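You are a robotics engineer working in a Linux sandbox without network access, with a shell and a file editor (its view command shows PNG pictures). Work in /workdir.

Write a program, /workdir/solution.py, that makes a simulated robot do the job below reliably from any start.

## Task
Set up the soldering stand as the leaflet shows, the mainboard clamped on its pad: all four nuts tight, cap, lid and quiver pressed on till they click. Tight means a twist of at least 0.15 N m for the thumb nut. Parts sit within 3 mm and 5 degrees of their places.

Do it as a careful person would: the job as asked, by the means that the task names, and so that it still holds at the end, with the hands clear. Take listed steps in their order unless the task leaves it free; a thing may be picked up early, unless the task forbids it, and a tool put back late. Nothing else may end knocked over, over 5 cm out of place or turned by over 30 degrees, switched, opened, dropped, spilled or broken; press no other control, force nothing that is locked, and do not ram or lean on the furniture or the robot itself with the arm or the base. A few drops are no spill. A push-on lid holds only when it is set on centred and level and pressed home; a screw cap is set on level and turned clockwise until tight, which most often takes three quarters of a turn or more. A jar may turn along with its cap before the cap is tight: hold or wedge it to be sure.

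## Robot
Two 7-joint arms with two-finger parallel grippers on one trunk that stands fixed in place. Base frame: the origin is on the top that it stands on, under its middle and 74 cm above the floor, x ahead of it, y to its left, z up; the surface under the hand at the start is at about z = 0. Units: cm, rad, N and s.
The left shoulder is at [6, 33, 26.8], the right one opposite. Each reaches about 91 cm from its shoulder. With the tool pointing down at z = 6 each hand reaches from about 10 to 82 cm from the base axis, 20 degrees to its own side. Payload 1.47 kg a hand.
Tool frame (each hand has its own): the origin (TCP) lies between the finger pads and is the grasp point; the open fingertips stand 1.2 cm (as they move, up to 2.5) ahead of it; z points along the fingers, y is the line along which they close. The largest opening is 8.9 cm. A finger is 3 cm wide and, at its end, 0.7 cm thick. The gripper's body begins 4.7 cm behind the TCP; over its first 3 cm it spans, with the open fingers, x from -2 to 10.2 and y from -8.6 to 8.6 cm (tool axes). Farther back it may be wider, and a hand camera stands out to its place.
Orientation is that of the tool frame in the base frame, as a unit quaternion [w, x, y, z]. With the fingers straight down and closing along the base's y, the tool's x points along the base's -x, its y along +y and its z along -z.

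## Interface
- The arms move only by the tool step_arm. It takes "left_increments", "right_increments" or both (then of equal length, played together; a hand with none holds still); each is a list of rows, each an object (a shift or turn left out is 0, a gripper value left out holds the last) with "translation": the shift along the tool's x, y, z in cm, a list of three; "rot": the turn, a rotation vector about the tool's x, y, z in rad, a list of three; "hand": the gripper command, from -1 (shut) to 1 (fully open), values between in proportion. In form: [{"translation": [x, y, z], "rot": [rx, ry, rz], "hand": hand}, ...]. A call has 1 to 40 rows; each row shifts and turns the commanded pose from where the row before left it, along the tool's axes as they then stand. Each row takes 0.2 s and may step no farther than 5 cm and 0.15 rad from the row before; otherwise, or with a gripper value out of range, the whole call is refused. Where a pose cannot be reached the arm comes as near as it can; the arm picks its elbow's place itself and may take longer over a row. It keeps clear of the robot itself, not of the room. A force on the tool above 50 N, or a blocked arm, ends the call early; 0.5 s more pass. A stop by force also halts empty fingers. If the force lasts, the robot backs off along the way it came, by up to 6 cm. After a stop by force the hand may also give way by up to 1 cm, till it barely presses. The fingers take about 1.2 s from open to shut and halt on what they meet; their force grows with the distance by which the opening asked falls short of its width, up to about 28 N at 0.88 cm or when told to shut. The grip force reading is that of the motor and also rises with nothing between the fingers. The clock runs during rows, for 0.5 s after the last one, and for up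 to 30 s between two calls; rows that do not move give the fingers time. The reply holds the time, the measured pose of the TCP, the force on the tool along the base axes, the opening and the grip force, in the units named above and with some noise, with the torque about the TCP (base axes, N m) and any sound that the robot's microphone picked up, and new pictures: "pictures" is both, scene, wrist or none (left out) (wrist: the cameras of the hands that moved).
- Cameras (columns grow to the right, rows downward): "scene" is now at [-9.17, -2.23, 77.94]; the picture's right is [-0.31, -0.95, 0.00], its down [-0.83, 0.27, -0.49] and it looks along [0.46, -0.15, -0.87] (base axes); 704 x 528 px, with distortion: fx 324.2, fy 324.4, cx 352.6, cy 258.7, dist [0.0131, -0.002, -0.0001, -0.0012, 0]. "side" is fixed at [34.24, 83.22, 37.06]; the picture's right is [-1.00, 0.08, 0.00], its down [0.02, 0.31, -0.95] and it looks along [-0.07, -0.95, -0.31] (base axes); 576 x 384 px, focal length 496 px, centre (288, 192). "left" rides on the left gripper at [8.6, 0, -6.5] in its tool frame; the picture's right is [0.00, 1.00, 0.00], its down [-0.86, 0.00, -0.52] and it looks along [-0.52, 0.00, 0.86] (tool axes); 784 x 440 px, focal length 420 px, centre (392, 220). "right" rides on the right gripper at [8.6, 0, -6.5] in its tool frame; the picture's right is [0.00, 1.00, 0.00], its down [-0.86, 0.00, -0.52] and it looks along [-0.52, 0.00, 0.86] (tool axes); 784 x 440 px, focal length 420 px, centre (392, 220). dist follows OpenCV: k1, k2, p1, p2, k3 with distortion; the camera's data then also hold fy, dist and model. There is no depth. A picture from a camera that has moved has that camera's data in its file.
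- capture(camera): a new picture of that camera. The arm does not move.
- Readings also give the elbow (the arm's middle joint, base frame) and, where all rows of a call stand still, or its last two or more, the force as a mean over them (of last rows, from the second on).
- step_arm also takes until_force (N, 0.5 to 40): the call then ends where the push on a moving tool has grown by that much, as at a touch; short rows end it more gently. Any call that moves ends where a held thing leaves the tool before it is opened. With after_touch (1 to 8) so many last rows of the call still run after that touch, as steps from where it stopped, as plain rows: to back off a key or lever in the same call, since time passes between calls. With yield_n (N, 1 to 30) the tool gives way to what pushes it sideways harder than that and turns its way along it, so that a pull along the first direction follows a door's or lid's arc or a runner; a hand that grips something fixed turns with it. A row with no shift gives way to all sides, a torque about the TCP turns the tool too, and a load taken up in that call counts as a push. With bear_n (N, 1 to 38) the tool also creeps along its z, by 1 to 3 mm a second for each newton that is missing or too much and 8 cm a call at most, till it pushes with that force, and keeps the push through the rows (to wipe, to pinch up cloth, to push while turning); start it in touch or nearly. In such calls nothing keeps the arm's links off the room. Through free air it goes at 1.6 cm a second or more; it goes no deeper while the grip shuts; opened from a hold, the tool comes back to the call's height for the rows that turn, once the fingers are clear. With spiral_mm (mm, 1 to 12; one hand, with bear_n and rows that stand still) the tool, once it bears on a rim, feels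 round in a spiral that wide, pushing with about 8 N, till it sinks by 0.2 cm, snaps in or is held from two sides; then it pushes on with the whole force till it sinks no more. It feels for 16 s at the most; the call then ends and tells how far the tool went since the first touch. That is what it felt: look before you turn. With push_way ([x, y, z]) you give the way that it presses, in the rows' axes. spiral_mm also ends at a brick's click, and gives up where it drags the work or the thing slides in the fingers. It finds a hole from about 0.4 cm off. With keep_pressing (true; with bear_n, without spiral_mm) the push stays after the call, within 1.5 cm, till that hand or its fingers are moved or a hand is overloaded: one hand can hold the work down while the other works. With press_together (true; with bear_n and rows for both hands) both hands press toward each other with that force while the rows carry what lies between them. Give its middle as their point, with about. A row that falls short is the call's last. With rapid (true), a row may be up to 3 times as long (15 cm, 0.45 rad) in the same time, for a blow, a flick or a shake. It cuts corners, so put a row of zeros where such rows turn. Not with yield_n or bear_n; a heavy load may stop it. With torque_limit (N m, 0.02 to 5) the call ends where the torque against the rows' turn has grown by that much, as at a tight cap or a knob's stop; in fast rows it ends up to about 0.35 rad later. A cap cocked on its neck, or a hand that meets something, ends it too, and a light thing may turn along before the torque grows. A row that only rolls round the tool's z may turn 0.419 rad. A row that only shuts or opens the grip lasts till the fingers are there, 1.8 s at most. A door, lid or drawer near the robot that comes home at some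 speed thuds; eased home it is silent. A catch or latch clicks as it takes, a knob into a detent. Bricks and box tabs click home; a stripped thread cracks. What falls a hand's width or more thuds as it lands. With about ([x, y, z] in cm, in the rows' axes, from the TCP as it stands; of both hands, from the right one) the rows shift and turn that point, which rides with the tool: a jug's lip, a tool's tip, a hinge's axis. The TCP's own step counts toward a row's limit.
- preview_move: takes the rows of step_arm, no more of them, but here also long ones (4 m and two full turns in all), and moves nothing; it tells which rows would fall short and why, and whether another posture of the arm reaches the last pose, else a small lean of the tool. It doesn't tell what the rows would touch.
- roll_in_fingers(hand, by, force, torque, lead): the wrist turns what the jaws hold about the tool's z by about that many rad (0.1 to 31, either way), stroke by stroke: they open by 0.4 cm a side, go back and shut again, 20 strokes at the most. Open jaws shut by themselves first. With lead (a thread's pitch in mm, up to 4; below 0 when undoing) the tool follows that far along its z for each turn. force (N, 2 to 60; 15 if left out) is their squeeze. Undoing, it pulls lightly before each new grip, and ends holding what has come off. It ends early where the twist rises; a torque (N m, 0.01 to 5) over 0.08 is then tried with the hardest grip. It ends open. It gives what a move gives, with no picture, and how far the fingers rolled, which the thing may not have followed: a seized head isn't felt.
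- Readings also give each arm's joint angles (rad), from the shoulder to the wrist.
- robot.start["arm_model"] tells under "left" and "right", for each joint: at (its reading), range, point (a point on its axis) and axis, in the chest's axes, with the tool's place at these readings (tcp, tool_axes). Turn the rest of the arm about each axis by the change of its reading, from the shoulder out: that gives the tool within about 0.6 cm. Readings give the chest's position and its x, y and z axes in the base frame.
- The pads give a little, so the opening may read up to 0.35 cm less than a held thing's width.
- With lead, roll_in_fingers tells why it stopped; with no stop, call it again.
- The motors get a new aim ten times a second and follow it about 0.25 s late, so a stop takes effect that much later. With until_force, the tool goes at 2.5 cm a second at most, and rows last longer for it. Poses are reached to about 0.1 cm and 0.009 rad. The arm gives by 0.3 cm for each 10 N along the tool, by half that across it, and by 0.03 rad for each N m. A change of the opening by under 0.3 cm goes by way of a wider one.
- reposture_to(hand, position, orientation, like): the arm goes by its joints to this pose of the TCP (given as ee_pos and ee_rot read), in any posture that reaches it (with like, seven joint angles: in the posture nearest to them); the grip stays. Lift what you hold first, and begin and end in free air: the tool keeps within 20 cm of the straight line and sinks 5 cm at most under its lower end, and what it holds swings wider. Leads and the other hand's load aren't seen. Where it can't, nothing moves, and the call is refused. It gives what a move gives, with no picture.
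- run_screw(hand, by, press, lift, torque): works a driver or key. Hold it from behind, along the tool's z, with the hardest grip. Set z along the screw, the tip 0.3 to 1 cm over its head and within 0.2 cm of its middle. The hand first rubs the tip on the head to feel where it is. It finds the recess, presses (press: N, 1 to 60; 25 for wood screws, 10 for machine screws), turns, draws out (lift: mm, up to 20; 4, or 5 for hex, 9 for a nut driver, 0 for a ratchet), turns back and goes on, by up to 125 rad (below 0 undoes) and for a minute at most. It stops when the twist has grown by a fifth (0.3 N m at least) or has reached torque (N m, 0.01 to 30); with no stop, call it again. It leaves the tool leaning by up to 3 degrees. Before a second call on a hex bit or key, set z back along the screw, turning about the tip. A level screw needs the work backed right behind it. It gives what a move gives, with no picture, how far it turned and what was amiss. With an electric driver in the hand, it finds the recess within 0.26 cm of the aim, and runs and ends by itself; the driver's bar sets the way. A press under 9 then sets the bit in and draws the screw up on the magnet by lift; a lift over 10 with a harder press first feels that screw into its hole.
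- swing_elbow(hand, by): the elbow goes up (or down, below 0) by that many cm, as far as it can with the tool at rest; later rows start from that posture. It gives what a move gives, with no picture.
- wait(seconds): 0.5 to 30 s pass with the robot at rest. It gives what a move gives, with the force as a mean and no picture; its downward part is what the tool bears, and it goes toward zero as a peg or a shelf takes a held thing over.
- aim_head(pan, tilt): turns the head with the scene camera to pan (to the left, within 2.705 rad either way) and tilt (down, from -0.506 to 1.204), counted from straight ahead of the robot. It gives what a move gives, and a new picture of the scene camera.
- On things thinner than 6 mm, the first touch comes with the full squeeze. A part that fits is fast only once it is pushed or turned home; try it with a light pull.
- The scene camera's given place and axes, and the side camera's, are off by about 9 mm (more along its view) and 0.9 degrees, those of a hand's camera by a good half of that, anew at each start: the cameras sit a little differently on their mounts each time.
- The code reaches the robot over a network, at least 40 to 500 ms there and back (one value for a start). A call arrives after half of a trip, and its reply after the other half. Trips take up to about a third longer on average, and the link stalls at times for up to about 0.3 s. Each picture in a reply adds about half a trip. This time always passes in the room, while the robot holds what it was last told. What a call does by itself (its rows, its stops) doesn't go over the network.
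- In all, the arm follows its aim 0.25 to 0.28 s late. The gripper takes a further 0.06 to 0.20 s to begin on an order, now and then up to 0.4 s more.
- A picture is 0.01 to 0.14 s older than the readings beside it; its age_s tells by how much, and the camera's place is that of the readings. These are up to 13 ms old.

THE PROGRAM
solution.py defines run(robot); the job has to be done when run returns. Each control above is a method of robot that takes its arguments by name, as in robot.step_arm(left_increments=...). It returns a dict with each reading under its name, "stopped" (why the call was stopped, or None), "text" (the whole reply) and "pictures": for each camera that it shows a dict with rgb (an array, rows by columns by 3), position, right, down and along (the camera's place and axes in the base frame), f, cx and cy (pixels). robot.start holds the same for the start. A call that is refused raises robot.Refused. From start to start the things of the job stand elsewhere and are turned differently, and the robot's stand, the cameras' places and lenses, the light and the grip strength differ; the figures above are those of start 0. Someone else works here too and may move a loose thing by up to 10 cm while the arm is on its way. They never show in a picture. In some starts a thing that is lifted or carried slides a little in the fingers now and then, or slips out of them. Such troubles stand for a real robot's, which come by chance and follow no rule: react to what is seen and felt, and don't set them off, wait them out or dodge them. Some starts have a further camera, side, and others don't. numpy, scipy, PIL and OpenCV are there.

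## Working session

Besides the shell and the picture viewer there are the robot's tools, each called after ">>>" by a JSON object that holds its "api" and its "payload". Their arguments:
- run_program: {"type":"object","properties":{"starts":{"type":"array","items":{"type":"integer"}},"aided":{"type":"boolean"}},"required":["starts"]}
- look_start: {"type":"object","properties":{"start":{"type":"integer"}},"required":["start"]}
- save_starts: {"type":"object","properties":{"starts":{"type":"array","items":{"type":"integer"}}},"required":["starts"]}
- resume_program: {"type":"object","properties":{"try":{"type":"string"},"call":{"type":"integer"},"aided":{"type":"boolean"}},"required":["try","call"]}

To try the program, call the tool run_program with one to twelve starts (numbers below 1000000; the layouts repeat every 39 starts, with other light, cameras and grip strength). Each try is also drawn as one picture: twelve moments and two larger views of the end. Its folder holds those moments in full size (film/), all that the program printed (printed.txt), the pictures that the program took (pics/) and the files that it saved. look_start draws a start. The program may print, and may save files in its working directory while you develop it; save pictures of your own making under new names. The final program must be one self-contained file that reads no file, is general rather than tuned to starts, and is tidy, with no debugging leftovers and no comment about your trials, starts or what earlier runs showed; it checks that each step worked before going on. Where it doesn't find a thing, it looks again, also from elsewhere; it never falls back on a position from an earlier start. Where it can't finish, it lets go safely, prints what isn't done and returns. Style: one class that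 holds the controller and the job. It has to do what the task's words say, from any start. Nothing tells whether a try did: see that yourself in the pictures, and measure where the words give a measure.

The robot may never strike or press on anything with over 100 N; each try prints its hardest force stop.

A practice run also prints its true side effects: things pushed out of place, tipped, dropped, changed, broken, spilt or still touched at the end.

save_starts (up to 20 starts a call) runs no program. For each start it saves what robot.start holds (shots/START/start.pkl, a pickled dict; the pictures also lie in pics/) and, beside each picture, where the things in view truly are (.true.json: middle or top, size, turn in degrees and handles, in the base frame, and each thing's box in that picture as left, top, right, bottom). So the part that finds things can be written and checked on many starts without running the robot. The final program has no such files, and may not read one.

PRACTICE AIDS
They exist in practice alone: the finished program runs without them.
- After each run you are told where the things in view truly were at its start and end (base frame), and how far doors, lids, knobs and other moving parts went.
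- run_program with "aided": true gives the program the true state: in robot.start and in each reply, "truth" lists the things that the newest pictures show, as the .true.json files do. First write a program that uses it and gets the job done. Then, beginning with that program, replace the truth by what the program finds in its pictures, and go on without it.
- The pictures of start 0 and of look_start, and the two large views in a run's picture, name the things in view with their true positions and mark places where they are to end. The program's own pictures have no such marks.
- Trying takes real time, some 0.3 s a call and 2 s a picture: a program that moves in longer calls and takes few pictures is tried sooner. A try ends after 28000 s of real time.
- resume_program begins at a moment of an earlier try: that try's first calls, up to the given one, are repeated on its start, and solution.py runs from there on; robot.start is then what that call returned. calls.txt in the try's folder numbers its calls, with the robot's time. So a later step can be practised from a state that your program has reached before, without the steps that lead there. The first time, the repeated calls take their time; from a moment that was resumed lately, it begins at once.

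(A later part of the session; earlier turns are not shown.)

```bash
cd /workdir; mkdir -p tools view; cat > tools/lst.py <<'E'
import json,pickle,glob,numpy as np
for s in range(40):
    d=pickle.load(open(f'shots/{s}/start.pkl','rb'))
    t=json.load(open(f'shots/{s}/pics/000_scene.true.json'))['things']
    print(s, list(d['pictures']), 'L',d['left_ee_pos'],'R',d['right_ee_pos'],d['chest position'],d['head pan, tilt'], np.round(d['pictures']['scene']['position'],1), d['pictures']['scene']['f'], d['pictures']['left']['f'])
    print('    ', '; '.join(f"{x['name'].split()[-1]} {x['centre'][0]:.0f},{x['centre'][1]:.0f},{x['foot_top_z'][0]:.1f},{x['yaw']:.0f}" for x in t))
E
python3 tools/lst.py
```

```text
0 ['scene', 'right', 'left', 'side'] L [46.26, 0.54, 25.59] R [43.77, -43.83, 29.71] [0.0, -0.0, 26.8] [-0.316, 1.063] [-9.2 -2.2 77.9] 324.2 420.2
     base 33,-17,0.0,-90; pad 25,29,0.0,136; mainboard 28,6,1.3,-90; spacer 10,-10,0.0,-41; spacer 16,7,0.0,5; spacer 36,22,0.0,85; spacer 30,14,0.5,-20; bar 44,10,1.3,0; bar 49,10,1.3,0; reel 45,-37,0.5,-95; tin 26,-40,0.5,110; pot 17,-11,0.0,-174; wiper 17,-27,0.0,-122; iron 37,-52,1.2,-90; nut 36,29,0.0,8; nut 35,9,0.5,146
1 ['scene', 'right', 'left', 'side'] L [37.29, 11.95, 31.2] R [39.4, -24.3, 30.25] [-0.0, 0.0, 26.82] [0.077, 1.114] [-9.2  0.5 77.6] 351.9 420.2
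     base 33,-2,0.0,-90; pad 28,43,0.0,148; mainboard 28,21,1.3,-90; spacer 47,2,0.0,14; spacer 51,-1,0.0,64; spacer 14,7,0.0,-171; spacer 19,31,0.0,-11; bar 44,26,1.3,0; bar 49,26,1.3,0; reel 48,-13,0.0,-116; tin 12,-23,0.0,-112; pot 23,-23,-0.1,-76; wiper 58,-32,0.0,56; iron 37,-37,1.2,-90; nut 33,20,0.5,-60; nut 28,32,0.5,161
2 ['scene', 'right', 'left', 'side'] L [39.0, 3.46, 30.31] R [40.54, -49.64, 25.9] [-0.0, 0.02, 26.8] [-0.344, 1.094] [-9.5 -2.3 77.7] 289.7 420.2
     base 28,-17,0.0,-90; pad 15,23,0.0,-88; mainboard 12,5,1.3,-93; spacer 15,-15,0.0,-134; spacer 48,17,0.0,-95; spacer 44,-13,0.0,81; spacer 39,-11,0.0,-24; bar 29,9,1.3,-3; bar 33,9,1.3,-3; reel 28,-64,0.0,68; tin 44,-38,0.5,66; pot 28,-43,0.5,177; wiper 18,-35,0.0,-170; iron 32,-52,1.2,-90; nut 40,12,0.0,165; nut 33,23,0.0,20
3 ['scene', 'right', 'left', 'side'] L [36.78, 13.48, 33.67] R [42.88, -17.43, 25.59] [-0.0, 0.0, 26.81] [-0.136, 1.058] [-8.8 -1.  78. ] 322.6 420.2
     base 33,-2,0.0,-90; pad 25,33,0.5,-54; mainboard 28,21,1.3,-90; spacer 46,12,0.0,-38; spacer 49,-0,0.0,5; spacer 59,30,0.0,-107; spacer 43,39,0.0,16; bar 44,26,1.3,0; bar 49,26,1.3,0; reel 33,-24,0.5,-36; tin 45,-30,0.5,-34; pot 54,-29,0.0,-162; wiper 41,-23,0.5,166; iron 37,-37,1.2,-90; nut 20,4,0.0,-148; nut 33,20,0.5,-13
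4 ['scene', 'right', 'left', 'side'] L [39.03, -3.27, 29.22] R [40.26, -49.86, 28.4] [-0.01, 0.0, 26.82] [-0.44, 1.016] [-9.2 -3.2 78.3] 360.7 420.2
     base 30,-27,0.0,-95; pad 44,12,0.0,-140; mainboard 23,-4,1.3,-90; spacer 18,-17,0.0,138; spacer 44,-17,0.0,-123; spacer 43,-24,0.0,-137; spacer 45,-41,0.0,-15; bar 39,0,1.3,0; bar 44,0,1.3,0; reel 19,-50,0.5,165; tin 31,-50,0.5,-171; pot 56,-56,0.0,22; wiper 31,-70,0.0,-41; iron 32,-62,1.2,-90; nut 32,1,0.5,-23; nut 39,-8,0.5,-7
5 ['scene', 'right', 'left', 'side'] L [42.06, 19.33, 24.61] R [41.69, -20.07, 27.43] [0.0, -0.0, 26.79] [-0.005, 1.058] [-8.4 -0.  77.2] 303.5 420.2
     base 32,-2,0.0,-88; pad 57,30,0.0,108; mainboard 28,21,1.3,-90; spacer 21,-1,0.0,32; spacer 43,4,0.0,107; spacer 53,39,0.0,-96; spacer 43,-6,0.0,-100; bar 44,26,1.3,0; bar 49,26,1.3,0; reel 28,-21,0.5,-68; tin 30,-31,0.5,5; pot 13,0,0.0,69; wiper 46,-15,0.0,105; iron 37,-37,1.2,-90; nut 40,38,0.0,9; nut 26,41,0.0,170
6 ['scene', 'right', 'left', 'side'] L [46.26, -1.79, 32.16] R [44.83, -47.28, 29.3] [-0.02, 0.01, 26.77] [-0.326, 1.066] [-9.2 -2.3 77.9] 299.4 420.2
     base 33,-22,0.0,-90; pad 24,16,0.0,-1; mainboard 27,1,1.3,-91; spacer 47,-18,0.0,-32; spacer 41,5,0.5,81; spacer 24,10,0.5,-174; spacer 26,7,0.5,-20; bar 44,6,1.3,-1; bar 48,6,1.3,-1; reel 29,-45,0.5,-134; pot 16,-26,0.0,160; wiper 16,-49,0.0,79; iron 31,-59,1.2,-90; nut 50,-10,0.0,-75; nut 56,9,0.0,87; nut 47,14,0.5,50
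7 ['scene', 'right', 'left', 'side'] L [45.98, -5.19, 26.11] R [38.26, -42.83, 32.79] [-0.02, 0.0, 26.8] [-0.499, 0.908] [-8.7 -4.  79.1] 271.8 420.2
     base 30,-22,0.0,0; pad 44,18,0.0,108; mainboard 28,-4,1.3,-90; spacer 34,-12,0.0,-56; spacer 60,0,0.0,7; spacer 30,4,0.5,127; spacer 26,-35,0.0,-18; bar 44,0,1.3,0; bar 49,0,1.3,0; reel 39,-55,0.5,76; tin 31,-68,0.0,-150; pot 42,-73,0.0,-94; wiper 36,-47,0.5,-53; iron 35,-62,1.2,-89; nut 56,-3,0.0,178; nut 49,-16,0.0,-102
8 ['scene', 'right', 'left', 'side'] L [38.88, -4.69, 28.0] R [37.34, -45.87, 32.13] [-0.0, -0.01, 26.8] [-0.379, 1.087] [-9.5 -2.6 77.8] 329.0 420.2
     base 36,-26,0.0,-86; pad 37,5,0.5,-112; mainboard 28,-4,1.3,-90; spacer 41,-4,0.5,-87; spacer 12,5,0.0,-2; spacer 46,-17,0.0,126; spacer 43,14,0.0,-51; bar 44,0,1.3,0; bar 49,0,1.3,0; reel 39,-50,0.5,90; tin 26,-70,0.0,96; pot 48,-70,0.0,-42; wiper 22,-50,0.5,116; iron 35,-62,1.2,-89; nut 21,16,0.0,-21; nut 49,-10,-0.4,-172
9 ['scene', 'right', 'left', 'side'] L [44.08, 14.12, 24.23] R [39.13, -24.71, 28.28] [-0.01, -0.01, 26.81] [-0.18, 1.147] [-9.6 -1.2 77.4] 321.9 420.2
     base 28,-7,0.0,-90; pad 26,30,0.5,-112; mainboard 23,16,1.3,-90; spacer 38,34,0.0,119; spacer 41,3,0.0,-101; spacer 45,3,0.0,142; spacer 12,21,0.0,76; bar 39,20,1.3,0; bar 44,20,1.3,0; reel 41,-19,0.0,5; tin 52,-35,0.0,-158; pot 11,-0,0.0,-158; wiper 34,-32,0.5,161; iron 32,-42,1.2,-90; nut 35,24,0.5,83; nut 52,25,0.0,137
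10 ['scene', 'right', 'left', 'side'] L [46.28, 33.24, 24.78] R [44.87, -11.31, 26.32] [-0.01, 0.01, 26.79] [0.155, 1.103] [-9.2  1.1 77.6] 272.5 420.2
     base 33,8,0.0,-90; pad 15,48,0.0,-83; mainboard 23,33,1.3,-72; spacer 38,51,0.5,-11; spacer 45,12,0.0,5; spacer 20,13,0.0,89; spacer 55,37,0.0,-120; bar 38,43,1.3,18; bar 42,44,1.3,18; reel 17,-6,0.0,-92; tin 37,-11,0.5,-80; pot 45,4,0.0,103; wiper 40,-35,0.0,171; iron 37,-27,1.2,-90; nut 14,8,0.0,-47; nut 45,22,0.0,111
11 ['scene', 'right', 'left', 'side'] L [38.45, 25.74, 29.88] R [38.59, -6.69, 33.66] [0.02, -0.0, 26.79] [0.276, 0.977] [-8.5  2.1 78.6] 319.4 420.2
     base 32,8,0.0,-89; pad 22,47,0.0,-13; mainboard 28,31,1.3,-90; spacer 17,22,0.0,164; spacer 22,23,0.0,-62; spacer 30,37,0.5,-73; spacer 52,48,0.0,131; bar 44,36,1.3,0; bar 49,36,1.3,0; reel 41,-14,0.5,73; tin 49,-2,0.0,176; pot 57,-20,0.0,-68; wiper 37,-37,0.0,176; iron 37,-27,1.2,-90; nut 38,27,0.5,133; nut 34,32,0.5,-169
12 ['scene', 'right', 'left', 'side'] L [46.11, -4.11, 21.69] R [40.42, -49.92, 29.6] [0.01, 0.01, 26.8] [-0.337, 1.08] [-9.4 -2.3 77.8] 340.5 420.2
     base 34,-28,0.0,-90; pad 55,7,0.0,-55; mainboard 28,-5,1.3,-88; spacer 25,15,0.0,53; spacer 20,-25,0.0,-105; spacer 47,7,0.5,99; spacer 33,14,0.0,-23; bar 44,0,1.3,2; bar 49,0,1.3,2; reel 48,-40,0.0,-171; tin 58,-56,0.0,-166; pot 40,-51,0.5,-147; wiper 18,-33,0.0,172; iron 37,-62,1.2,-90; nut 55,17,0.0,11; nut 38,15,0.0,55
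13 ['scene', 'right', 'left', 'side'] L [37.55, 11.16, 31.19] R [39.58, -23.95, 30.52] [-0.01, -0.0, 26.79] [0.045, 1.056] [-8.8  0.3 78. ] 320.1 420.2
     base 33,-2,0.0,-90; pad 30,40,0.0,-120; mainboard 28,21,1.3,-90; spacer 53,24,-0.3,86; spacer 49,1,0.0,-21; spacer 49,6,0.0,-126; spacer 45,39,0.0,85; bar 44,26,1.3,0; bar 49,26,1.3,0; reel 20,-14,0.0,-158; tin 22,-31,0.5,172; pot 33,-28,0.5,-49; wiper 48,-10,0.0,7; iron 33,-40,1.2,-104; nut 13,2,0.0,-99; nut 49,12,0.0,-86
14 ['scene', 'right', 'left', 'side'] L [46.03, 18.0, 27.49] R [34.91, -17.77, 34.65] [0.0, 0.01, 26.8] [0.051, 1.08] [-9.   0.4 77.8] 274.8 420.2
     base 33,-2,0.0,-90; pad 22,33,0.0,79; mainboard 28,21,1.3,-90; spacer 15,7,0.0,-68; spacer 47,-13,0.0,-171; spacer 21,4,0.0,66; spacer 23,10,0.0,98; bar 44,26,1.3,0; bar 49,26,1.3,0; reel 62,-30,0.0,-22; tin 33,-48,0.0,130; pot 14,-11,0.0,-157; wiper 48,-31,0.5,18; iron 37,-37,1.2,-90; nut 32,34,0.5,13; nut 45,10,0.0,-71
15 ['scene', 'right', 'left', 'side'] L [38.58, 51.15, 33.61] R [46.25, 1.12, 33.89] [0.01, 0.01, 26.81] [0.155, 1.075] [-9.   1.1 77.8] 303.1 420.2
     base 32,9,0.0,-88; pad 58,37,0.0,-67; mainboard 28,31,1.3,-90; spacer 7,15,0.0,-144; spacer 13,27,0.0,22; spacer 44,49,0.0,128; bar 44,36,1.3,0; bar 49,36,1.3,0; reel 46,-4,0.0,109; tin 38,-20,0.5,44; pot 26,-22,0.5,83; wiper 11,-5,0.0,39; iron 37,-27,1.2,-90; nut 29,48,0.0,-156; nut 46,14,0.0,-25; nut 48,46,-0.6,-162
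16 ['scene', 'right', 'left', 'side'] L [39.64, 23.87, 28.25] R [36.69, -13.72, 32.58] [0.02, -0.0, 26.8] [-0.063, 1.079] [-9.  -0.4 77.8] 323.5 420.2
     base 36,-2,0.0,-92; pad 22,34,0.0,107; mainboard 28,21,1.3,-90; spacer 43,44,0.0,87; spacer 40,44,0.0,137; spacer 46,40,0.0,-18; spacer 17,13,0.0,66; bar 44,26,1.3,0; bar 49,26,1.3,0; reel 48,1,0.0,167; tin 53,-33,0.0,-174; pot 22,-26,0.0,-94; wiper 35,-50,0.0,-65; iron 37,-37,1.2,-90; nut 33,16,0.5,159; nut 49,7,0.0,22
17 ['scene', 'right', 'left', 'side'] L [43.95, 14.41, 26.1] R [35.99, -15.43, 33.6] [-0.01, -0.02, 26.8] [0.131, 1.07] [-8.9  0.9 77.9] 348.1 420.2
     base 33,-2,0.0,-90; pad 18,34,0.5,-103; mainboard 19,22,1.3,-82; spacer 48,4,0.0,115; spacer 22,-8,0.0,-163; spacer 47,14,0.0,-157; spacer 20,10,0.0,-74; bar 35,29,1.3,8; bar 40,30,1.3,8; reel 39,-22,0.5,37; tin 26,-31,0.5,75; pot 24,-24,0.5,46; wiper 32,-21,0.5,-122; iron 37,-37,1.2,-90; nut 30,30,0.5,178; nut 44,-1,0.0,151
18 ['scene', 'right', 'left', 'side'] L [46.27, -0.92, 28.4] R [42.42, -48.03, 27.98] [0.0, 0.0, 26.8] [-0.41, 1.164] [-10.2  -2.5  77.2] 272.5 420.2
     base 22,-16,0.0,-88; pad 37,-3,0.0,-178; mainboard 12,11,1.3,-97; spacer 9,-13,0.0,-107; spacer 33,-19,0.0,167; spacer 34,6,0.5,79; spacer 9,19,0.5,-161; bar 29,14,1.3,-7; bar 34,13,1.3,-7; reel 36,-32,0.0,-55; tin 16,-38,0.5,91; pot 32,-45,0.5,14; wiper 34,-24,0.0,-4; iron 27,-52,1.2,-90; nut 50,10,0.0,15; nut 36,-15,0.0,-98
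19 ['scene', 'right', 'left', 'side'] L [46.11, -3.96, 24.72] R [41.01, -39.86, 26.22] [-0.01, -0.01, 26.79] [-0.312, 1.072] [-9.2 -2.2 77.9] 323.3 420.2
     base 32,-12,0.0,-85; pad 28,20,0.5,-90; mainboard 28,11,1.3,-90; spacer 44,-13,0.0,111; spacer 14,7,0.0,-16; spacer 14,27,0.0,33; spacer 44,-21,0.0,-63; bar 44,16,1.3,0; bar 49,16,1.3,0; reel 36,-55,0.0,52; tin 34,-40,0.5,106; pot 14,-23,0.0,22; wiper 20,-56,0.0,-99; iron 37,-47,1.2,-90; nut 57,21,0.0,175; nut 46,-6,0.0,-39
20 ['scene', 'right', 'left', 'side'] L [38.88, -4.85, 32.93] R [6.84, -73.03, 26.53] [-0.01, 0.0, 26.79] [-0.567, 1.068] [-10.   -3.8  77.9] 287.3 420.2
     base 28,-37,0.0,-90; pad 18,3,0.0,-32; mainboard 22,-15,1.3,-90; spacer 16,-39,0.0,-104; spacer 44,-39,0.0,119; spacer 28,5,0.0,95; spacer 15,-33,0.0,96; bar 39,-10,1.3,0; bar 44,-10,1.3,0; reel 46,-64,0.0,50; tin 30,-71,0.5,83; pot 11,-68,0.5,94; wiper 42,-46,0.0,-23; iron 19,-76,1.2,-100; nut 39,-25,0.0,34; nut 51,-7,0.0,64
21 ['scene', 'right', 'left', 'side'] L [42.9, 31.8, 24.59] R [51.75, 0.12, 28.67] [0.0, 0.02, 26.78] [0.084, 1.127] [-9.4  0.6 77.5] 357.4 420.2
     base 32,8,0.0,91; pad 22,45,0.0,-10; mainboard 28,31,1.3,-90; spacer 46,15,0.0,-39; spacer 21,37,0.0,21; spacer 5,19,0.0,-8; spacer 13,14,0.0,-18; bar 44,36,1.3,0; bar 49,36,1.3,0; reel 45,-3,0.0,75; tin 52,-17,0.0,89; pot 30,-15,0.5,119; wiper 35,-38,0.0,-77; iron 34,-29,1.2,-88; nut 30,48,0.0,179; nut 35,27,0.5,71
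22 ['scene', 'right', 'left', 'side'] L [45.56, 45.07, 28.48] R [38.8, -5.2, 32.66] [0.01, -0.0, 26.8] [0.061, 1.101] [-9.1  0.4 77.7] 359.3 420.2
     base 33,8,0.0,-90; pad 28,40,0.5,-90; mainboard 28,31,1.3,-90; spacer 56,43,0.0,-84; spacer 14,23,0.0,-116; spacer 47,23,0.0,35; spacer 21,23,0.0,52; bar 44,36,1.3,0; bar 49,36,1.3,0; reel 27,-36,0.0,128; tin 9,-17,0.0,-34; pot 17,-8,0.0,85; wiper 32,-11,0.5,-72; iron 37,-26,1.2,-90; nut 20,30,0.0,11; nut 48,18,0.0,-136
23 ['scene', 'right', 'left', 'side'] L [41.44, 29.23, 25.99] R [37.23, -12.15, 33.68] [-0.0, 0.02, 26.8] [0.038, 1.121] [-9.3  0.3 77.5] 343.2 420.2
     base 25,-2,0.0,178; pad 25,39,0.0,-66; mainboard 28,21,1.3,-90; spacer 39,10,0.0,-142; spacer 49,42,0.0,55; spacer 46,11,0.0,68; spacer 26,28,0.5,-23; bar 44,26,1.3,0; bar 49,26,1.3,0; reel 31,-25,0.5,13; tin 22,-21,-0.1,-24; pot 46,-22,0.5,123; wiper 45,-12,0.0,102; iron 37,-37,1.2,-90; nut 19,30,0.0,-106; nut 20,14,0.0,125
24 ['scene', 'right', 'left', 'side'] L [42.64, 17.95, 26.42] R [37.34, -11.8, 34.15] [0.02, -0.0, 26.79] [0.028, 1.093] [-9.   0.2 77.7] 323.0 420.2
     base 24,-0,0.0,1; pad 22,44,0.0,-39; mainboard 28,31,1.3,-90; spacer 56,42,0.0,1; spacer 39,19,0.0,-171; spacer 25,16,0.0,6; spacer 54,50,0.0,-16; bar 44,36,1.3,0; bar 49,36,1.3,0; reel 62,-17,0.0,2; tin 51,-25,0.5,-4; pot 32,18,0.0,27; wiper 26,-20,0.5,5; iron 37,-27,1.2,-90; nut 7,24,0.0,111; nut 11,18,0.0,176
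25 ['scene', 'right', 'left', 'side'] L [37.46, 11.42, 31.82] R [44.58, -22.61, 24.44] [-0.0, 0.02, 26.82] [-0.084, 1.129] [-9.4 -0.6 77.5] 339.6 420.2
     base 29,-6,0.0,10; pad 43,35,0.0,46; mainboard 23,17,1.3,-91; spacer 36,6,0.0,39; spacer 44,10,0.0,113; spacer 14,22,0.0,13; spacer 15,12,0.0,-11; bar 40,22,1.3,-1; bar 44,22,1.3,-1; reel 17,-28,-0.1,-156; tin 35,-29,0.5,44; pot 43,-26,0.5,-27; wiper 55,-35,0.0,40; iron 32,-42,1.2,-90; nut 29,11,-0.4,2; nut 24,30,0.5,-56
26 ['scene', 'right', 'left', 'side'] L [35.53, 16.46, 33.22] R [42.86, -17.46, 30.29] [0.0, 0.0, 26.79] [-0.122, 1.084] [-9.  -0.9 77.8] 328.6 420.2
     base 33,-12,0.0,-90; pad 30,24,0.5,163; mainboard 28,11,1.3,-90; spacer 15,2,0.0,12; spacer 56,26,0.0,-104; spacer 23,-8,0.0,-54; spacer 55,12,0.0,36; bar 44,16,1.3,0; bar 49,16,1.3,0; reel 25,-31,0.5,171; tin 50,-48,0.5,2; pot 36,-39,0.5,95; wiper 15,-24,0.0,-62; iron 36,-48,1.2,-91; nut 54,16,0.0,71; nut 49,1,0.0,81
27 ['scene', 'right', 'left', 'side'] L [45.4, 28.07, 26.06] R [37.34, -11.73, 30.44] [0.01, 0.01, 26.8] [0.175, 1.089] [-9.1  1.2 77.8] 314.3 420.2
     base 34,8,0.0,-90; pad 23,47,0.5,27; mainboard 21,36,1.3,-103; spacer 45,46,-0.3,-22; spacer 54,32,0.0,15; spacer 45,19,0.0,111; spacer 34,39,0.5,14; bar 39,37,1.3,-13; bar 43,36,1.3,-13; reel 36,-13,0.5,-5; tin 57,-19,0.0,-92; pot 20,9,0.0,-87; wiper 48,-23,0.5,124; iron 35,-26,1.2,-90; nut 53,36,0.0,74; nut 10,15,0.0,-127
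28 ['scene', 'right', 'left', 'side'] L [39.0, -3.44, 33.25] R [30.35, -44.06, 28.51] [-0.01, -0.01, 26.8] [-0.443, 1.105] [-9.8 -2.9 77.6] 350.9 420.2
     base 23,-22,0.0,-90; pad 38,19,0.0,43; mainboard 18,1,1.3,-88; spacer 20,6,0.5,171; spacer 38,-7,0.0,-92; spacer 24,-5,-0.3,-7; spacer 40,-4,-0.1,-65; bar 34,6,1.3,2; bar 39,6,1.3,2; reel 29,-65,0.0,97; tin 14,-46,0.5,-93; pot 5,-17,0.0,138; wiper 36,-15,0.0,99; iron 27,-60,1.2,-88; nut 47,3,0.0,-84; nut 3,-11,0.0,-170
29 ['scene', 'right', 'left', 'side'] L [37.8, 26.67, 29.84] R [38.67, -6.29, 33.25] [0.0, -0.0, 26.79] [0.091, 1.035] [-8.6  0.7 78.1] 289.9 420.2
     base 28,6,0.0,-89; pad 24,40,0.5,-36; mainboard 28,31,1.3,-90; spacer 48,54,0.0,107; spacer 40,15,0.0,-11; spacer 34,40,0.5,82; spacer 16,3,0.0,-168; bar 44,36,1.3,0; bar 49,36,1.3,0; reel 44,8,0.0,-81; tin 48,-10,0.5,170; pot 41,-9,-0.2,-57; wiper 17,-25,0.0,30; iron 37,-27,1.2,-90; nut 14,25,0.0,-66; nut 66,39,0.0,-75
30 ['scene', 'right', 'left', 'side'] L [46.24, 1.89, 25.13] R [40.29, -41.16, 28.4] [0.0, 0.01, 26.81] [-0.099, 1.117] [-9.3 -0.7 77.6] 314.0 420.2
     base 28,-7,0.0,-90; pad 42,4,0.0,95; mainboard 23,16,1.3,-90; spacer 10,-0,0.0,-122; spacer 7,10,0.0,77; spacer 15,-11,0.0,76; spacer 17,-6,0.0,-38; bar 39,20,1.3,0; bar 44,20,1.3,0; reel 19,-39,0.5,-98; tin 11,-16,0.0,44; pot 41,-7,0.0,5; wiper 35,-53,0.0,112; iron 32,-42,1.2,-90; nut 30,24,0.5,-22; nut 7,21,0.0,43
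31 ['scene', 'right', 'left', 'side'] L [45.48, 27.98, 26.53] R [38.5, -7.22, 28.77] [0.02, 0.01, 26.81] [0.19, 1.086] [-9.1  1.3 77.8] 334.6 420.2
     base 33,8,0.0,-90; pad 20,46,0.0,-65; mainboard 26,30,1.3,-90; spacer 36,31,0.5,165; spacer 21,12,0.0,-50; spacer 16,9,0.0,11; spacer 59,41,0.0,-173; bar 43,34,1.3,0; bar 47,34,1.3,0; reel 28,-13,0.5,69; tin 49,2,0.0,-128; pot 44,-13,0.5,-64; wiper 34,-35,0.0,1; iron 37,-27,1.2,-90; nut 54,36,0.0,142; nut 45,47,0.0,-76
32 ['scene', 'right', 'left', 'side'] L [46.27, -1.14, 25.82] R [18.63, -70.99, 29.04] [-0.01, 0.03, 26.8] [-0.532, 1.072] [-9.9 -3.6 77.9] 293.9 420.2
     base 33,-32,0.0,-90; pad 21,4,0.0,175; mainboard 28,-9,1.3,-90; spacer 52,3,-0.2,41; spacer 32,-15,-0.3,-175; spacer 46,10,0.0,-120; spacer 23,-21,0.0,14; bar 44,-4,1.3,0; bar 49,-4,1.3,0; reel 41,-52,0.5,-87; tin 38,-78,0.0,129; pot 17,-50,-0.2,-142; wiper 47,-41,0.0,102; iron 32,-66,1.2,-87; nut 46,-25,0.0,62; nut 16,-24,0.0,-4
33 ['scene', 'right', 'left', 'side'] L [38.31, 8.06, 28.35] R [38.13, -26.2, 34.24] [-0.02, -0.0, 26.79] [-0.169, 1.094] [-9.2 -1.2 77.7] 334.6 420.2
     base 33,-11,0.0,-89; pad 30,33,0.0,138; mainboard 28,11,1.3,-90; spacer 12,12,0.0,11; spacer 50,1,0.0,-60; spacer 56,15,0.0,101; spacer 22,-1,0.0,156; bar 44,16,1.3,0; bar 49,16,1.3,0; reel 51,-51,-0.1,39; tin 46,-6,0.0,-126; pot 35,-55,0.0,171; wiper 46,-28,0.0,49; iron 37,-47,1.2,-90; nut 18,4,0.0,72; nut 55,20,0.0,-177
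34 ['scene', 'right', 'left', 'side'] L [44.56, 12.56, 28.86] R [42.02, -19.4, 25.93] [0.0, 0.01, 26.78] [0.017, 1.07] [-8.9  0.1 77.9] 276.3 420.2
     base 33,-3,0.0,-91; pad 40,41,0.0,82; mainboard 28,21,1.3,-90; spacer 40,19,0.5,124; spacer 43,9,0.0,-76; spacer 33,18,0.5,127; spacer 12,24,0.0,-31; bar 44,26,1.3,0; bar 49,26,1.3,0; reel 39,-50,0.0,-33; tin 16,-13,0.0,168; pot 39,-27,0.5,-156; wiper 62,-31,0.0,-92; iron 37,-37,1.2,-90; nut 31,31,0.5,-29; nut 10,19,0.0,20
35 ['scene', 'right', 'left', 'side'] L [36.6, 13.89, 33.19] R [41.33, -20.82, 26.11] [0.0, -0.0, 26.81] [-0.187, 1.082] [-9.1 -1.3 77.8] 343.0 420.2
     base 33,-12,0.0,-90; pad 15,-8,0.0,41; mainboard 28,11,1.3,-90; spacer 40,13,0.5,-122; spacer 44,-4,0.0,51; spacer 33,22,0.5,-69; spacer 39,32,0.0,94; bar 44,16,1.3,0; bar 49,16,1.3,0; reel 24,-32,0.5,-157; tin 47,-11,0.0,34; pot 35,-56,0.0,139; wiper 46,-20,0.0,54; iron 30,-46,1.2,-89; nut 12,24,0.0,30; nut 25,33,0.0,80
36 ['scene', 'right', 'left', 'side'] L [39.64, 23.91, 33.16] R [44.74, -11.82, 28.24] [0.0, 0.0, 26.79] [0.239, 1.054] [-9.   1.7 78. ] 290.4 420.2
     base 33,8,0.0,-90; pad 28,40,0.5,-90; mainboard 28,31,1.3,-90; spacer 38,27,0.5,49; spacer 44,15,0.0,-60; spacer 21,29,0.0,50; spacer 44,8,0.0,57; bar 44,36,1.3,0; bar 49,36,1.3,0; reel 19,6,0.0,-150; tin 65,-21,0.0,-55; pot 48,-2,0.0,102; wiper 36,-37,0.0,89; iron 37,-27,1.2,-90; nut 18,20,0.0,15; nut 55,43,0.0,-6
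37 ['scene', 'right', 'left', 'side'] L [38.51, 25.68, 28.44] R [38.51, -7.17, 32.79] [-0.0, -0.01, 26.79] [0.087, 1.044] [-8.7  0.6 78.1] 356.4 420.2
     base 34,8,0.0,-89; pad 33,42,0.5,-66; mainboard 28,31,1.3,-90; spacer 33,54,0.0,-123; spacer 45,5,0.0,45; spacer 56,40,0.0,10; spacer 46,1,0.0,-180; bar 44,36,1.3,0; bar 49,36,1.3,0; reel 47,-17,0.0,175; tin 19,-18,-0.1,64; pot 43,-37,0.5,169; wiper 24,-36,0.0,95; iron 31,-32,1.2,-102; nut 16,11,0.0,-63; nut 26,52,0.0,-169
38 ['scene', 'right', 'left', 'side'] L [45.77, 6.89, 25.56] R [39.45, -41.93, 28.8] [-0.01, -0.01, 26.79] [-0.255, 1.107] [-9.4 -1.7 77.6] 336.3 420.2
     base 33,-17,0.0,-90; pad 16,-17,0.0,-22; mainboard 28,6,1.3,-90; spacer 27,27,0.0,-37; spacer 40,3,0.5,-103; spacer 48,-8,0.0,67; spacer 9,-4,0.0,35; bar 44,10,1.3,0; bar 49,10,1.3,0; reel 48,-31,0.0,-65; tin 47,-19,0.0,124; pot 18,-26,0.0,98; wiper 24,-53,0.5,-80; iron 37,-52,1.2,-90; nut 24,18,0.5,-173; nut 54,21,0.0,-76
39 ['scene', 'right', 'left', 'side'] L [46.27, -0.46, 25.3] R [38.94, -50.91, 30.46] [-0.01, -0.01, 26.81] [-0.321, 1.061] [-9.2 -2.3 78. ] 304.0 420.2
     base 33,-17,0.0,-90; pad 25,29,0.0,136; mainboard 28,6,1.3,-90; spacer 10,-10,0.0,-41; spacer 16,7,0.0,5; spacer 36,22,0.0,85; spacer 30,14,0.5,-20; bar 44,10,1.3,0; bar 49,10,1.3,0; reel 45,-37,0.5,-95; tin 26,-40,0.5,110; pot 17,-11,0.0,-174; wiper 17,-27,0.0,-122; iron 37,-52,1.2,-90; nut 36,29,0.0,8; nut 35,9,0.5,146
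```

```bash
cd /workdir; cat > tools/lst2.py <<'E'
import json,pickle,glob,numpy as np
for s in range(40):
    t=json.load(open(f'shots/{s}/pics/000_scene.true.json'))['things']
    for x in t:
        if x['tilt'] not in (0,) and not (x['name']=='cordless iron' and x['tilt']==90): print(s,x)
E
python3 tools/lst2.py
cat > tools/mont.py <<'E'
import sys,cv2,numpy as np
def mont(ims,cols,out,scale=1.0):
    ims=[cv2.resize(i,None,fx=scale,fy=scale,interpolation=cv2.INTER_AREA if scale<1 else cv2.INTER_CUBIC) if scale!=1 else i for i in ims]
    h=max(i.shape[0] for i in ims); w=max(i.shape[1] for i in ims)
    rows=(len(ims)+cols-1)//cols
    M=np.zeros((rows*h,cols*w,3),np.uint8)
    for k,i in enumerate(ims):
        M[(k//cols)*h:(k//cols)*h+i.shape[0],(k%cols)*w:(k%cols)*w+i.shape[1]]=i
    cv2.imwrite(out,M)
if __name__=='__main__':
    out,cols,scale=sys.argv[1],int(sys.argv[2]),float(sys.argv[3])
    mont([cv2.imread(f) for f in sys.argv[4:]],cols,out,scale)
E
python3 tools/mont.py view/a.png 2 1 shots/{7,20,23,24}/pics/000_scene.png
```

```text
1 {'name': 'brass wool pot', 'centre': [22.9, -22.7, 1.9], 'size': [4.8, 4.8, 2.8], 'yaw': -76.0, 'tilt': 12, 'foot_top_z': [-0.1, 3.8], 'box': [452, 284, 476, 307]}
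2 {'name': 'small heat pad', 'centre': [15.3, 22.8, 0.8], 'size': [8.4, 5.8, 1.0], 'yaw': -88.0, 'tilt': 4, 'foot_top_z': [0.0, 1.6], 'box': [209, 333, 248, 370]}
2 {'name': 'tip wiper', 'centre': [17.8, -35.2, 1.1], 'size': [4.4, 3.2, 1.4], 'yaw': -170.0, 'tilt': 9, 'foot_top_z': [0.0, 2.2], 'box': [421, 260, 440, 278]}
4 {'name': 'small heat pad', 'centre': [44.3, 12.3, 0.9], 'size': [8.4, 5.8, 1.0], 'yaw': -140.0, 'tilt': 4, 'foot_top_z': [0.0, 1.7], 'box': [180, 269, 223, 302]}
6 {'name': 'small heat pad', 'centre': [24.3, 15.7, 1.0], 'size': [8.4, 5.8, 1.0], 'yaw': -1.0, 'tilt': 10, 'foot_top_z': [0.0, 2.0], 'box': [230, 296, 257, 333]}
6 {'name': 'tip wiper', 'centre': [15.6, -49.4, 1.0], 'size': [4.4, 3.2, 1.4], 'yaw': 79.0, 'tilt': 8, 'foot_top_z': [0.0, 2.0]}
8 {'name': 'thumb nut', 'centre': [49.4, -10.5, 1.0], 'size': [2.2, 2.2, 1.3], 'yaw': -172.0, 'tilt': 90, 'foot_top_z': [-0.4, 2.5], 'box': [299, 192, 306, 200]}
10 {'name': 'small heat pad', 'centre': [14.9, 47.6, 0.9], 'size': [8.4, 5.8, 1.0], 'yaw': -83.0, 'tilt': 4, 'foot_top_z': [0.0, 1.7]}
11 {'name': 'small heat pad', 'centre': [21.6, 47.0, 0.8], 'size': [8.4, 5.8, 1.0], 'yaw': -13.0, 'tilt': 4, 'foot_top_z': [0.0, 1.7], 'box': [218, 278, 244, 300]}
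12 {'name': 'small heat pad', 'centre': [55.2, 6.6, 0.8], 'size': [8.4, 5.8, 1.0], 'yaw': -55.0, 'tilt': 3, 'foot_top_z': [0.0, 1.5], 'box': [223, 193, 261, 223]}
13 {'name': 'small heat pad', 'centre': [29.9, 39.6, 0.8], 'size': [8.4, 5.8, 1.0], 'yaw': -120.0, 'tilt': 3, 'foot_top_z': [0.0, 1.5], 'box': [188, 255, 226, 287]}
13 {'name': 'black spacer', 'centre': [52.6, 23.7, 0.7], 'size': [1.4, 1.4, 1.1], 'yaw': 86.0, 'tilt': 90, 'foot_top_z': [-0.3, 1.6], 'box': [276, 203, 281, 209]}
14 {'name': 'small heat pad', 'centre': [22.4, 32.9, 0.9], 'size': [8.4, 5.8, 1.0], 'yaw': 79.0, 'tilt': 6, 'foot_top_z': [0.0, 1.8], 'box': [232, 273, 266, 298]}
15 {'name': 'thumb nut', 'centre': [48.4, 45.5, 0.9], 'size': [2.2, 2.2, 1.3], 'yaw': -162.0, 'tilt': 45, 'foot_top_z': [-0.6, 2.4], 'box': [243, 199, 250, 206]}
16 {'name': 'small heat pad', 'centre': [22.0, 34.1, 0.9], 'size': [8.4, 5.8, 1.0], 'yaw': 107.0, 'tilt': 5, 'foot_top_z': [0.0, 1.8], 'box': [190, 287, 229, 320]}
16 {'name': 'sealed rosin tin', 'centre': [52.8, -33.4, 1.1], 'size': [3.8, 3.8, 1.7], 'yaw': -174.0, 'tilt': 9, 'foot_top_z': [0.0, 2.3], 'box': [445, 187, 459, 200]}
16 {'name': 'brass wool pot', 'centre': [21.9, -26.2, 1.7], 'size': [4.8, 4.8, 2.8], 'yaw': -94.0, 'tilt': 8, 'foot_top_z': [0.0, 3.5], 'box': [438, 279, 460, 300]}
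20 {'name': 'small heat pad', 'centre': [18.1, 2.7, 0.8], 'size': [8.4, 5.8, 1.0], 'yaw': -32.0, 'tilt': 4, 'foot_top_z': [0.0, 1.6], 'box': [265, 316, 290, 350]}
21 {'name': 'small heat pad', 'centre': [21.5, 45.2, 0.9], 'size': [8.4, 5.8, 1.0], 'yaw': -10.0, 'tilt': 5, 'foot_top_z': [0.0, 1.7]}
23 {'name': 'small heat pad', 'centre': [24.7, 38.7, 0.8], 'size': [8.4, 5.8, 1.0], 'yaw': -66.0, 'tilt': 3, 'foot_top_z': [0.0, 1.6], 'box': [181, 250, 221, 283]}
23 {'name': 'sealed rosin tin', 'centre': [21.8, -20.7, 1.1], 'size': [3.8, 3.8, 1.7], 'yaw': -24.0, 'tilt': 9, 'foot_top_z': [-0.1, 2.3], 'box': [442, 274, 459, 291]}
24 {'name': 'small heat pad', 'centre': [22.5, 43.5, 0.9], 'size': [8.4, 5.8, 1.0], 'yaw': -39.0, 'tilt': 5, 'foot_top_z': [0.0, 1.9], 'box': [170, 269, 210, 303]}
25 {'name': 'small heat pad', 'centre': [42.7, 34.8, 0.8], 'size': [8.4, 5.8, 1.0], 'yaw': 46.0, 'tilt': 3, 'foot_top_z': [0.0, 1.6], 'box': [179, 197, 218, 230]}
25 {'name': 'large solder reel', 'centre': [17.4, -28.2, 1.8], 'size': [5.2, 4.9, 2.8], 'yaw': -156.0, 'tilt': 9, 'foot_top_z': [-0.1, 3.7], 'box': [447, 272, 473, 296]}
25 {'name': 'thumb nut', 'centre': [29.2, 11.0, 1.0], 'size': [2.2, 2.2, 1.3], 'yaw': 2.0, 'tilt': 90, 'foot_top_z': [-0.4, 2.5], 'box': [288, 248, 295, 257]}
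27 {'name': 'black spacer', 'centre': [45.4, 46.5, 0.7], 'size': [1.4, 1.4, 1.1], 'yaw': -22.0, 'tilt': 90, 'foot_top_z': [-0.3, 1.6], 'box': [233, 190, 239, 196]}
28 {'name': 'small heat pad', 'centre': [37.5, 18.9, 0.8], 'size': [8.4, 5.8, 1.0], 'yaw': 43.0, 'tilt': 4, 'foot_top_z': [0.0, 1.6], 'box': [167, 264, 212, 297]}
28 {'name': 'black spacer', 'centre': [24.1, -5.0, 0.7], 'size': [1.4, 1.4, 1.1], 'yaw': -7.0, 'tilt': 90, 'foot_top_z': [-0.3, 1.6], 'box': [302, 285, 308, 292]}
28 {'name': 'black spacer', 'centre': [39.7, -3.8, 0.8], 'size': [1.4, 1.4, 1.1], 'yaw': -65.0, 'tilt': 31, 'foot_top_z': [-0.1, 1.7], 'box': [274, 234, 281, 242]}
28 {'name': 'large solder reel', 'centre': [28.8, -64.6, 1.7], 'size': [5.2, 4.9, 2.8], 'yaw': 97.0, 'tilt': 6, 'foot_top_z': [0.0, 3.4], 'box': [494, 188, 515, 197]}
29 {'name': 'brass wool pot', 'centre': [41.0, -9.3, 1.8], 'size': [4.8, 4.8, 2.8], 'yaw': -57.0, 'tilt': 10, 'foot_top_z': [-0.2, 3.8], 'box': [393, 240, 409, 257]}
31 {'name': 'small heat pad', 'centre': [19.9, 46.0, 0.8], 'size': [8.4, 5.8, 1.0], 'yaw': -65.0, 'tilt': 4, 'foot_top_z': [0.0, 1.6], 'box': [193, 256, 212, 278]}
32 {'name': 'small heat pad', 'centre': [21.0, 4.3, 0.8], 'size': [8.4, 5.8, 1.0], 'yaw': 175.0, 'tilt': 4, 'foot_top_z': [0.0, 1.7], 'box': [252, 305, 283, 344]}
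32 {'name': 'black spacer', 'centre': [51.9, 2.9, 0.8], 'size': [1.4, 1.4, 1.1], 'yaw': 41.0, 'tilt': 37, 'foot_top_z': [-0.2, 1.8], 'box': [229, 235, 234, 240]}
32 {'name': 'black spacer', 'centre': [32.2, -15.3, 0.7], 'size': [1.4, 1.4, 1.1], 'yaw': -175.0, 'tilt': 90, 'foot_top_z': [-0.3, 1.6]}
32 {'name': 'brass wool pot', 'centre': [16.6, -50.5, 1.8], 'size': [4.8, 4.8, 2.8], 'yaw': -142.0, 'tilt': 10, 'foot_top_z': [-0.2, 3.7]}
33 {'name': 'large solder reel', 'centre': [51.0, -50.7, 1.8], 'size': [5.2, 4.9, 2.8], 'yaw': 39.0, 'tilt': 8, 'foot_top_z': [-0.1, 3.6], 'box': [476, 159, 498, 179]}
33 {'name': 'tip wiper', 'centre': [46.3, -28.2, 1.0], 'size': [4.4, 3.2, 1.4], 'yaw': 49.0, 'tilt': 6, 'foot_top_z': [0.0, 2.0], 'box': [405, 187, 425, 203]}
37 {'name': 'large solder reel', 'centre': [47.0, -16.8, 1.8], 'size': [5.2, 4.9, 2.8], 'yaw': 175.0, 'tilt': 8, 'foot_top_z': [0.0, 3.5], 'box': [425, 215, 445, 237]}
37 {'name': 'sealed rosin tin', 'centre': [18.8, -17.6, 1.1], 'size': [3.8, 3.8, 1.7], 'yaw': 64.0, 'tilt': 9, 'foot_top_z': [-0.1, 2.3], 'box': [432, 322, 450, 340]}
37 {'name': 'tip wiper', 'centre': [23.9, -35.9, 1.0], 'size': [4.4, 3.2, 1.4], 'yaw': 95.0, 'tilt': 6, 'foot_top_z': [0.0, 1.9], 'box': [509, 309, 532, 324]}
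```

View /workdir/view/a.png

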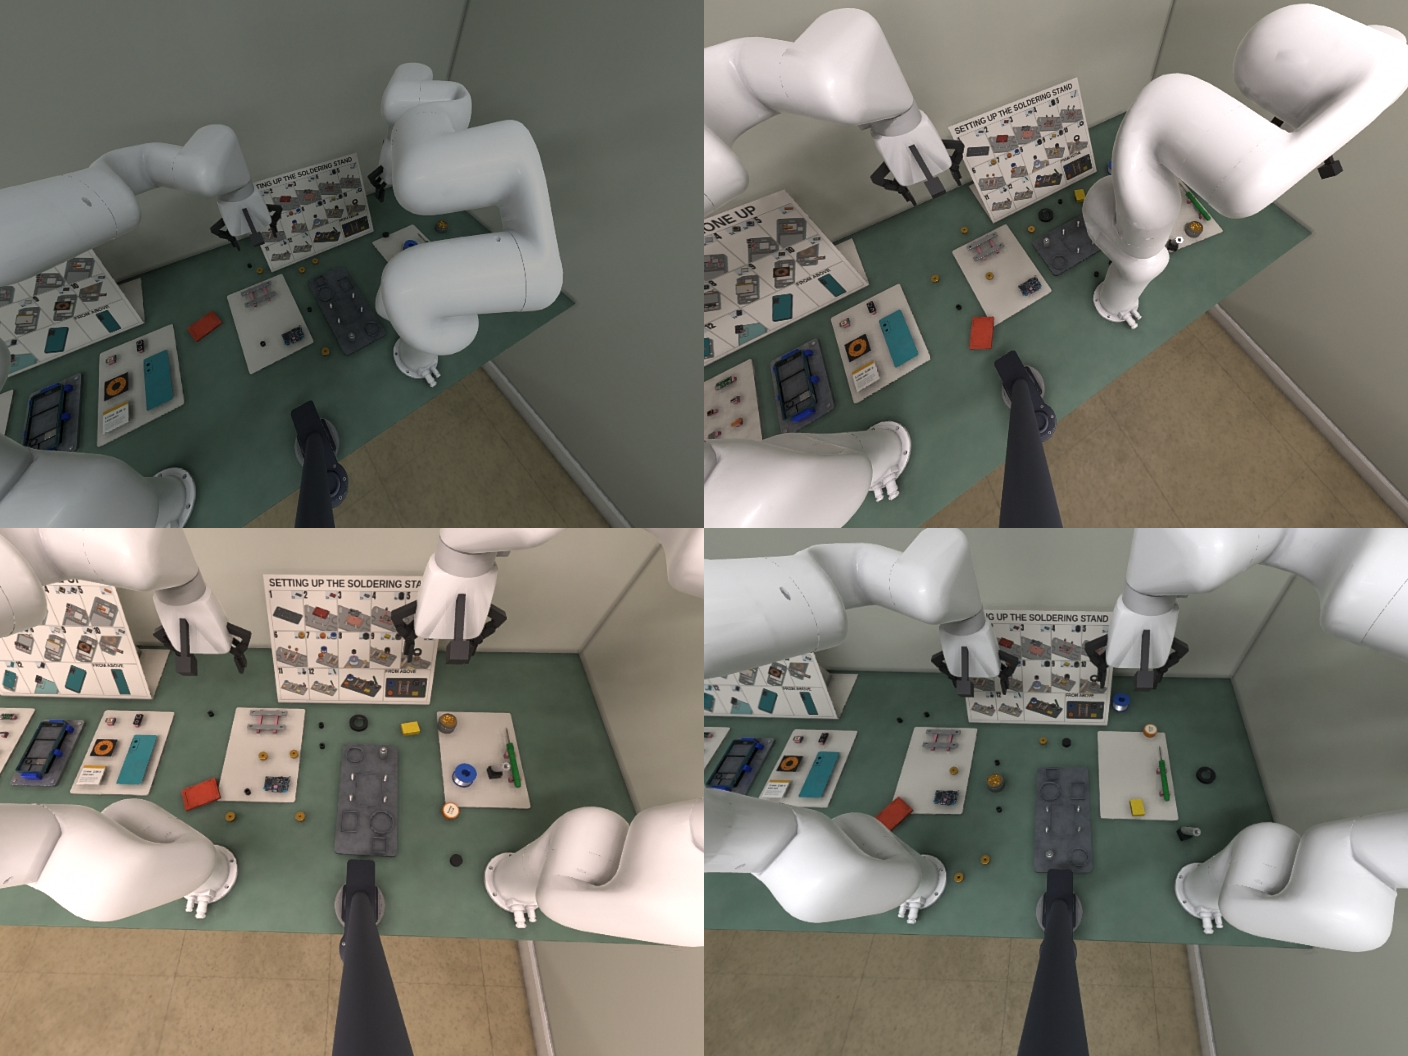

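```bash
cd /workdir; cat > lib0.py <<'E'
import numpy as np, pickle, time
from scipy.spatial.transform import Rotation as Rot
def qR(q): return Rot.from_quat([q[1],q[2],q[3],q[0]]).as_matrix()
def Rq(R):
    q=Rot.from_matrix(R).as_quat(); return [float(q[3]),float(q[0]),float(q[1]),float(q[2])]
DOWN=np.diag([-1.,1,-1])
def down(yaw=0,pitch=0):
    return Rot.from_euler('z',yaw,degrees=True).as_matrix()@Rot.from_euler('y',-pitch,degrees=True).as_matrix()@DOWN
class B:
    def __init__(s,robot):
        s.r=robot; s.last=robot.start; s.log=[]
    def pose(s,h): return np.array(s.last[h+'_ee_pos'],float),qR(s.last[h+'_ee_rot'])
    def rows(s,h,p,R,step=4.0,rstep=0.13,hand=None):
        p0,R0=s.pose(h); p=np.array(p,float)
        if R is None: R=R0
        rv=Rot.from_matrix(R0.T@R).as_rotvec()
        n=max(1,int(np.ceil(max(np.linalg.norm(p-p0)/step,np.linalg.norm(rv)/rstep))))
        out=[]
        for i in range(n):
            Ri=R0@Rot.from_rotvec(rv*i/n).as_matrix()
            row={'translation':(Ri.T@(p-p0)/n).tolist(),'rot':(rv/n).tolist()}
            if hand is not None: row['hand']=hand
            out.append(row)
        return out
    def call(s,name,**k):
        s.last=getattr(s.r,name)(**k); return s.last
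    def go(s,h,p,R=None,step=4.0,hand=None,pic=None,**k):
        rows=s.rows(h,p,R,step,hand=hand)
        while rows:
            kk=dict(k)
            if pic and len(rows)<=40: kk['pictures']=pic
            s.call('step_arm',**{h+'_increments':rows[:40]},**kk); rows=rows[40:]
        p1,R1=s.pose(h)
        print(h,'go',np.round(p,2),'got',p1,'stopped',s.last['stopped'],'q',s.last[h+'_joint angles'],'F',s.last[h+'_wrist_force'])
        return s.last
    def snap(s,cam,tag):
        r=s.r.capture(camera=cam)
        d=dict(r['pictures'][cam]); d['reply']={k:v for k,v in r.items() if k!='pictures'}
        pickle.dump(d,open(tag+'.pkl','wb'))
        return d
E
cat > ex1.py <<'E'
def run(robot):
    b=B(robot)
    print([k for k in robot.start])
    print([a for a in dir(robot) if not a.startswith('_')])
    # leaflet
    r=b.go('left',[46,15,32],down(0))
    print(r['text'])
    for i,(p,pi) in enumerate([((48,-17,26),25),((56,-8,22),25),((56,-17,22),25),((56,-26,22),25),((52,-8,13),25),((52,-17,13),25),((52,-26,13),25)]):
        if i==0:
            b.go('right',[40,-50,30],down(0))
        b.go('left',p,down(0,pi))
        d=b.snap('left',f'leaf{i}')
    print(d['reply'])
E
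cat lib0.py ex1.py > solution.py
```

```text
(no output)
```

```bash
cd /workdir; python3 - <<'E'
import pickle,numpy as np
d=pickle.load(open('shots/0/start.pkl','rb'))
def ray(c,u,v):
    x=(u-c['cx'])/c['f'];y=(v-c['cy'])/c['f']
    return c['position'],c['along']+x*c['right']+y*c['down']
def onz(c,u,v,z):
    o,r=ray(c,u,v); return o+r*(z-o[2])/r[2]
def tri(a,b):
    A=np.zeros((3,3));B=np.zeros(3)
    for o,r in (a,b):
        r=r/np.linalg.norm(r);M=np.eye(3)-np.outer(r,r);A+=M;B+=M@o
    return np.linalg.solve(A,B)
P=d['pictures']
print(onz(P['left'],432,198,0),onz(P['right'],450,184,0))
print(tri(ray(P['scene'],388,71),ray(P['side'],110,78)))
print(onz(P['left'],600,359,0),onz(P['right'],106,337,0))
E
```

```text
[54.88249507  4.03163286  0.        ] [ 53.03500862 -38.23725202   0.        ]
[ 67.11286143 -37.13887376  27.05168506]
[75.20832872 23.7531974   0.        ] [ 73.58039556 -78.40120207   0.        ]
```

```bash
cd /workdir; cat > ex1.py <<'E'
def run(robot):
    b=B(robot)
    print([k for k in robot.start])
    print([a for a in dir(robot) if not a.startswith('_')])
    r=b.go('right',[40,-55,30],down(0))
    print(r['text'])
    P=[(46,-17,30)]+[(59,y,31) for y in (-5,-17,-29)]+[(55,y,22) for y in (-29,-17,-5)]+[(52,y,14) for y in (-5,-17,-29)]
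    for i,p in enumerate(P):
        b.go('left',p,down(0,30))
        d=b.snap('left',f'leaf{i}')
    print(d['reply'])
E
cat lib0.py ex1.py > solution.py
```

```text
(no output)
```

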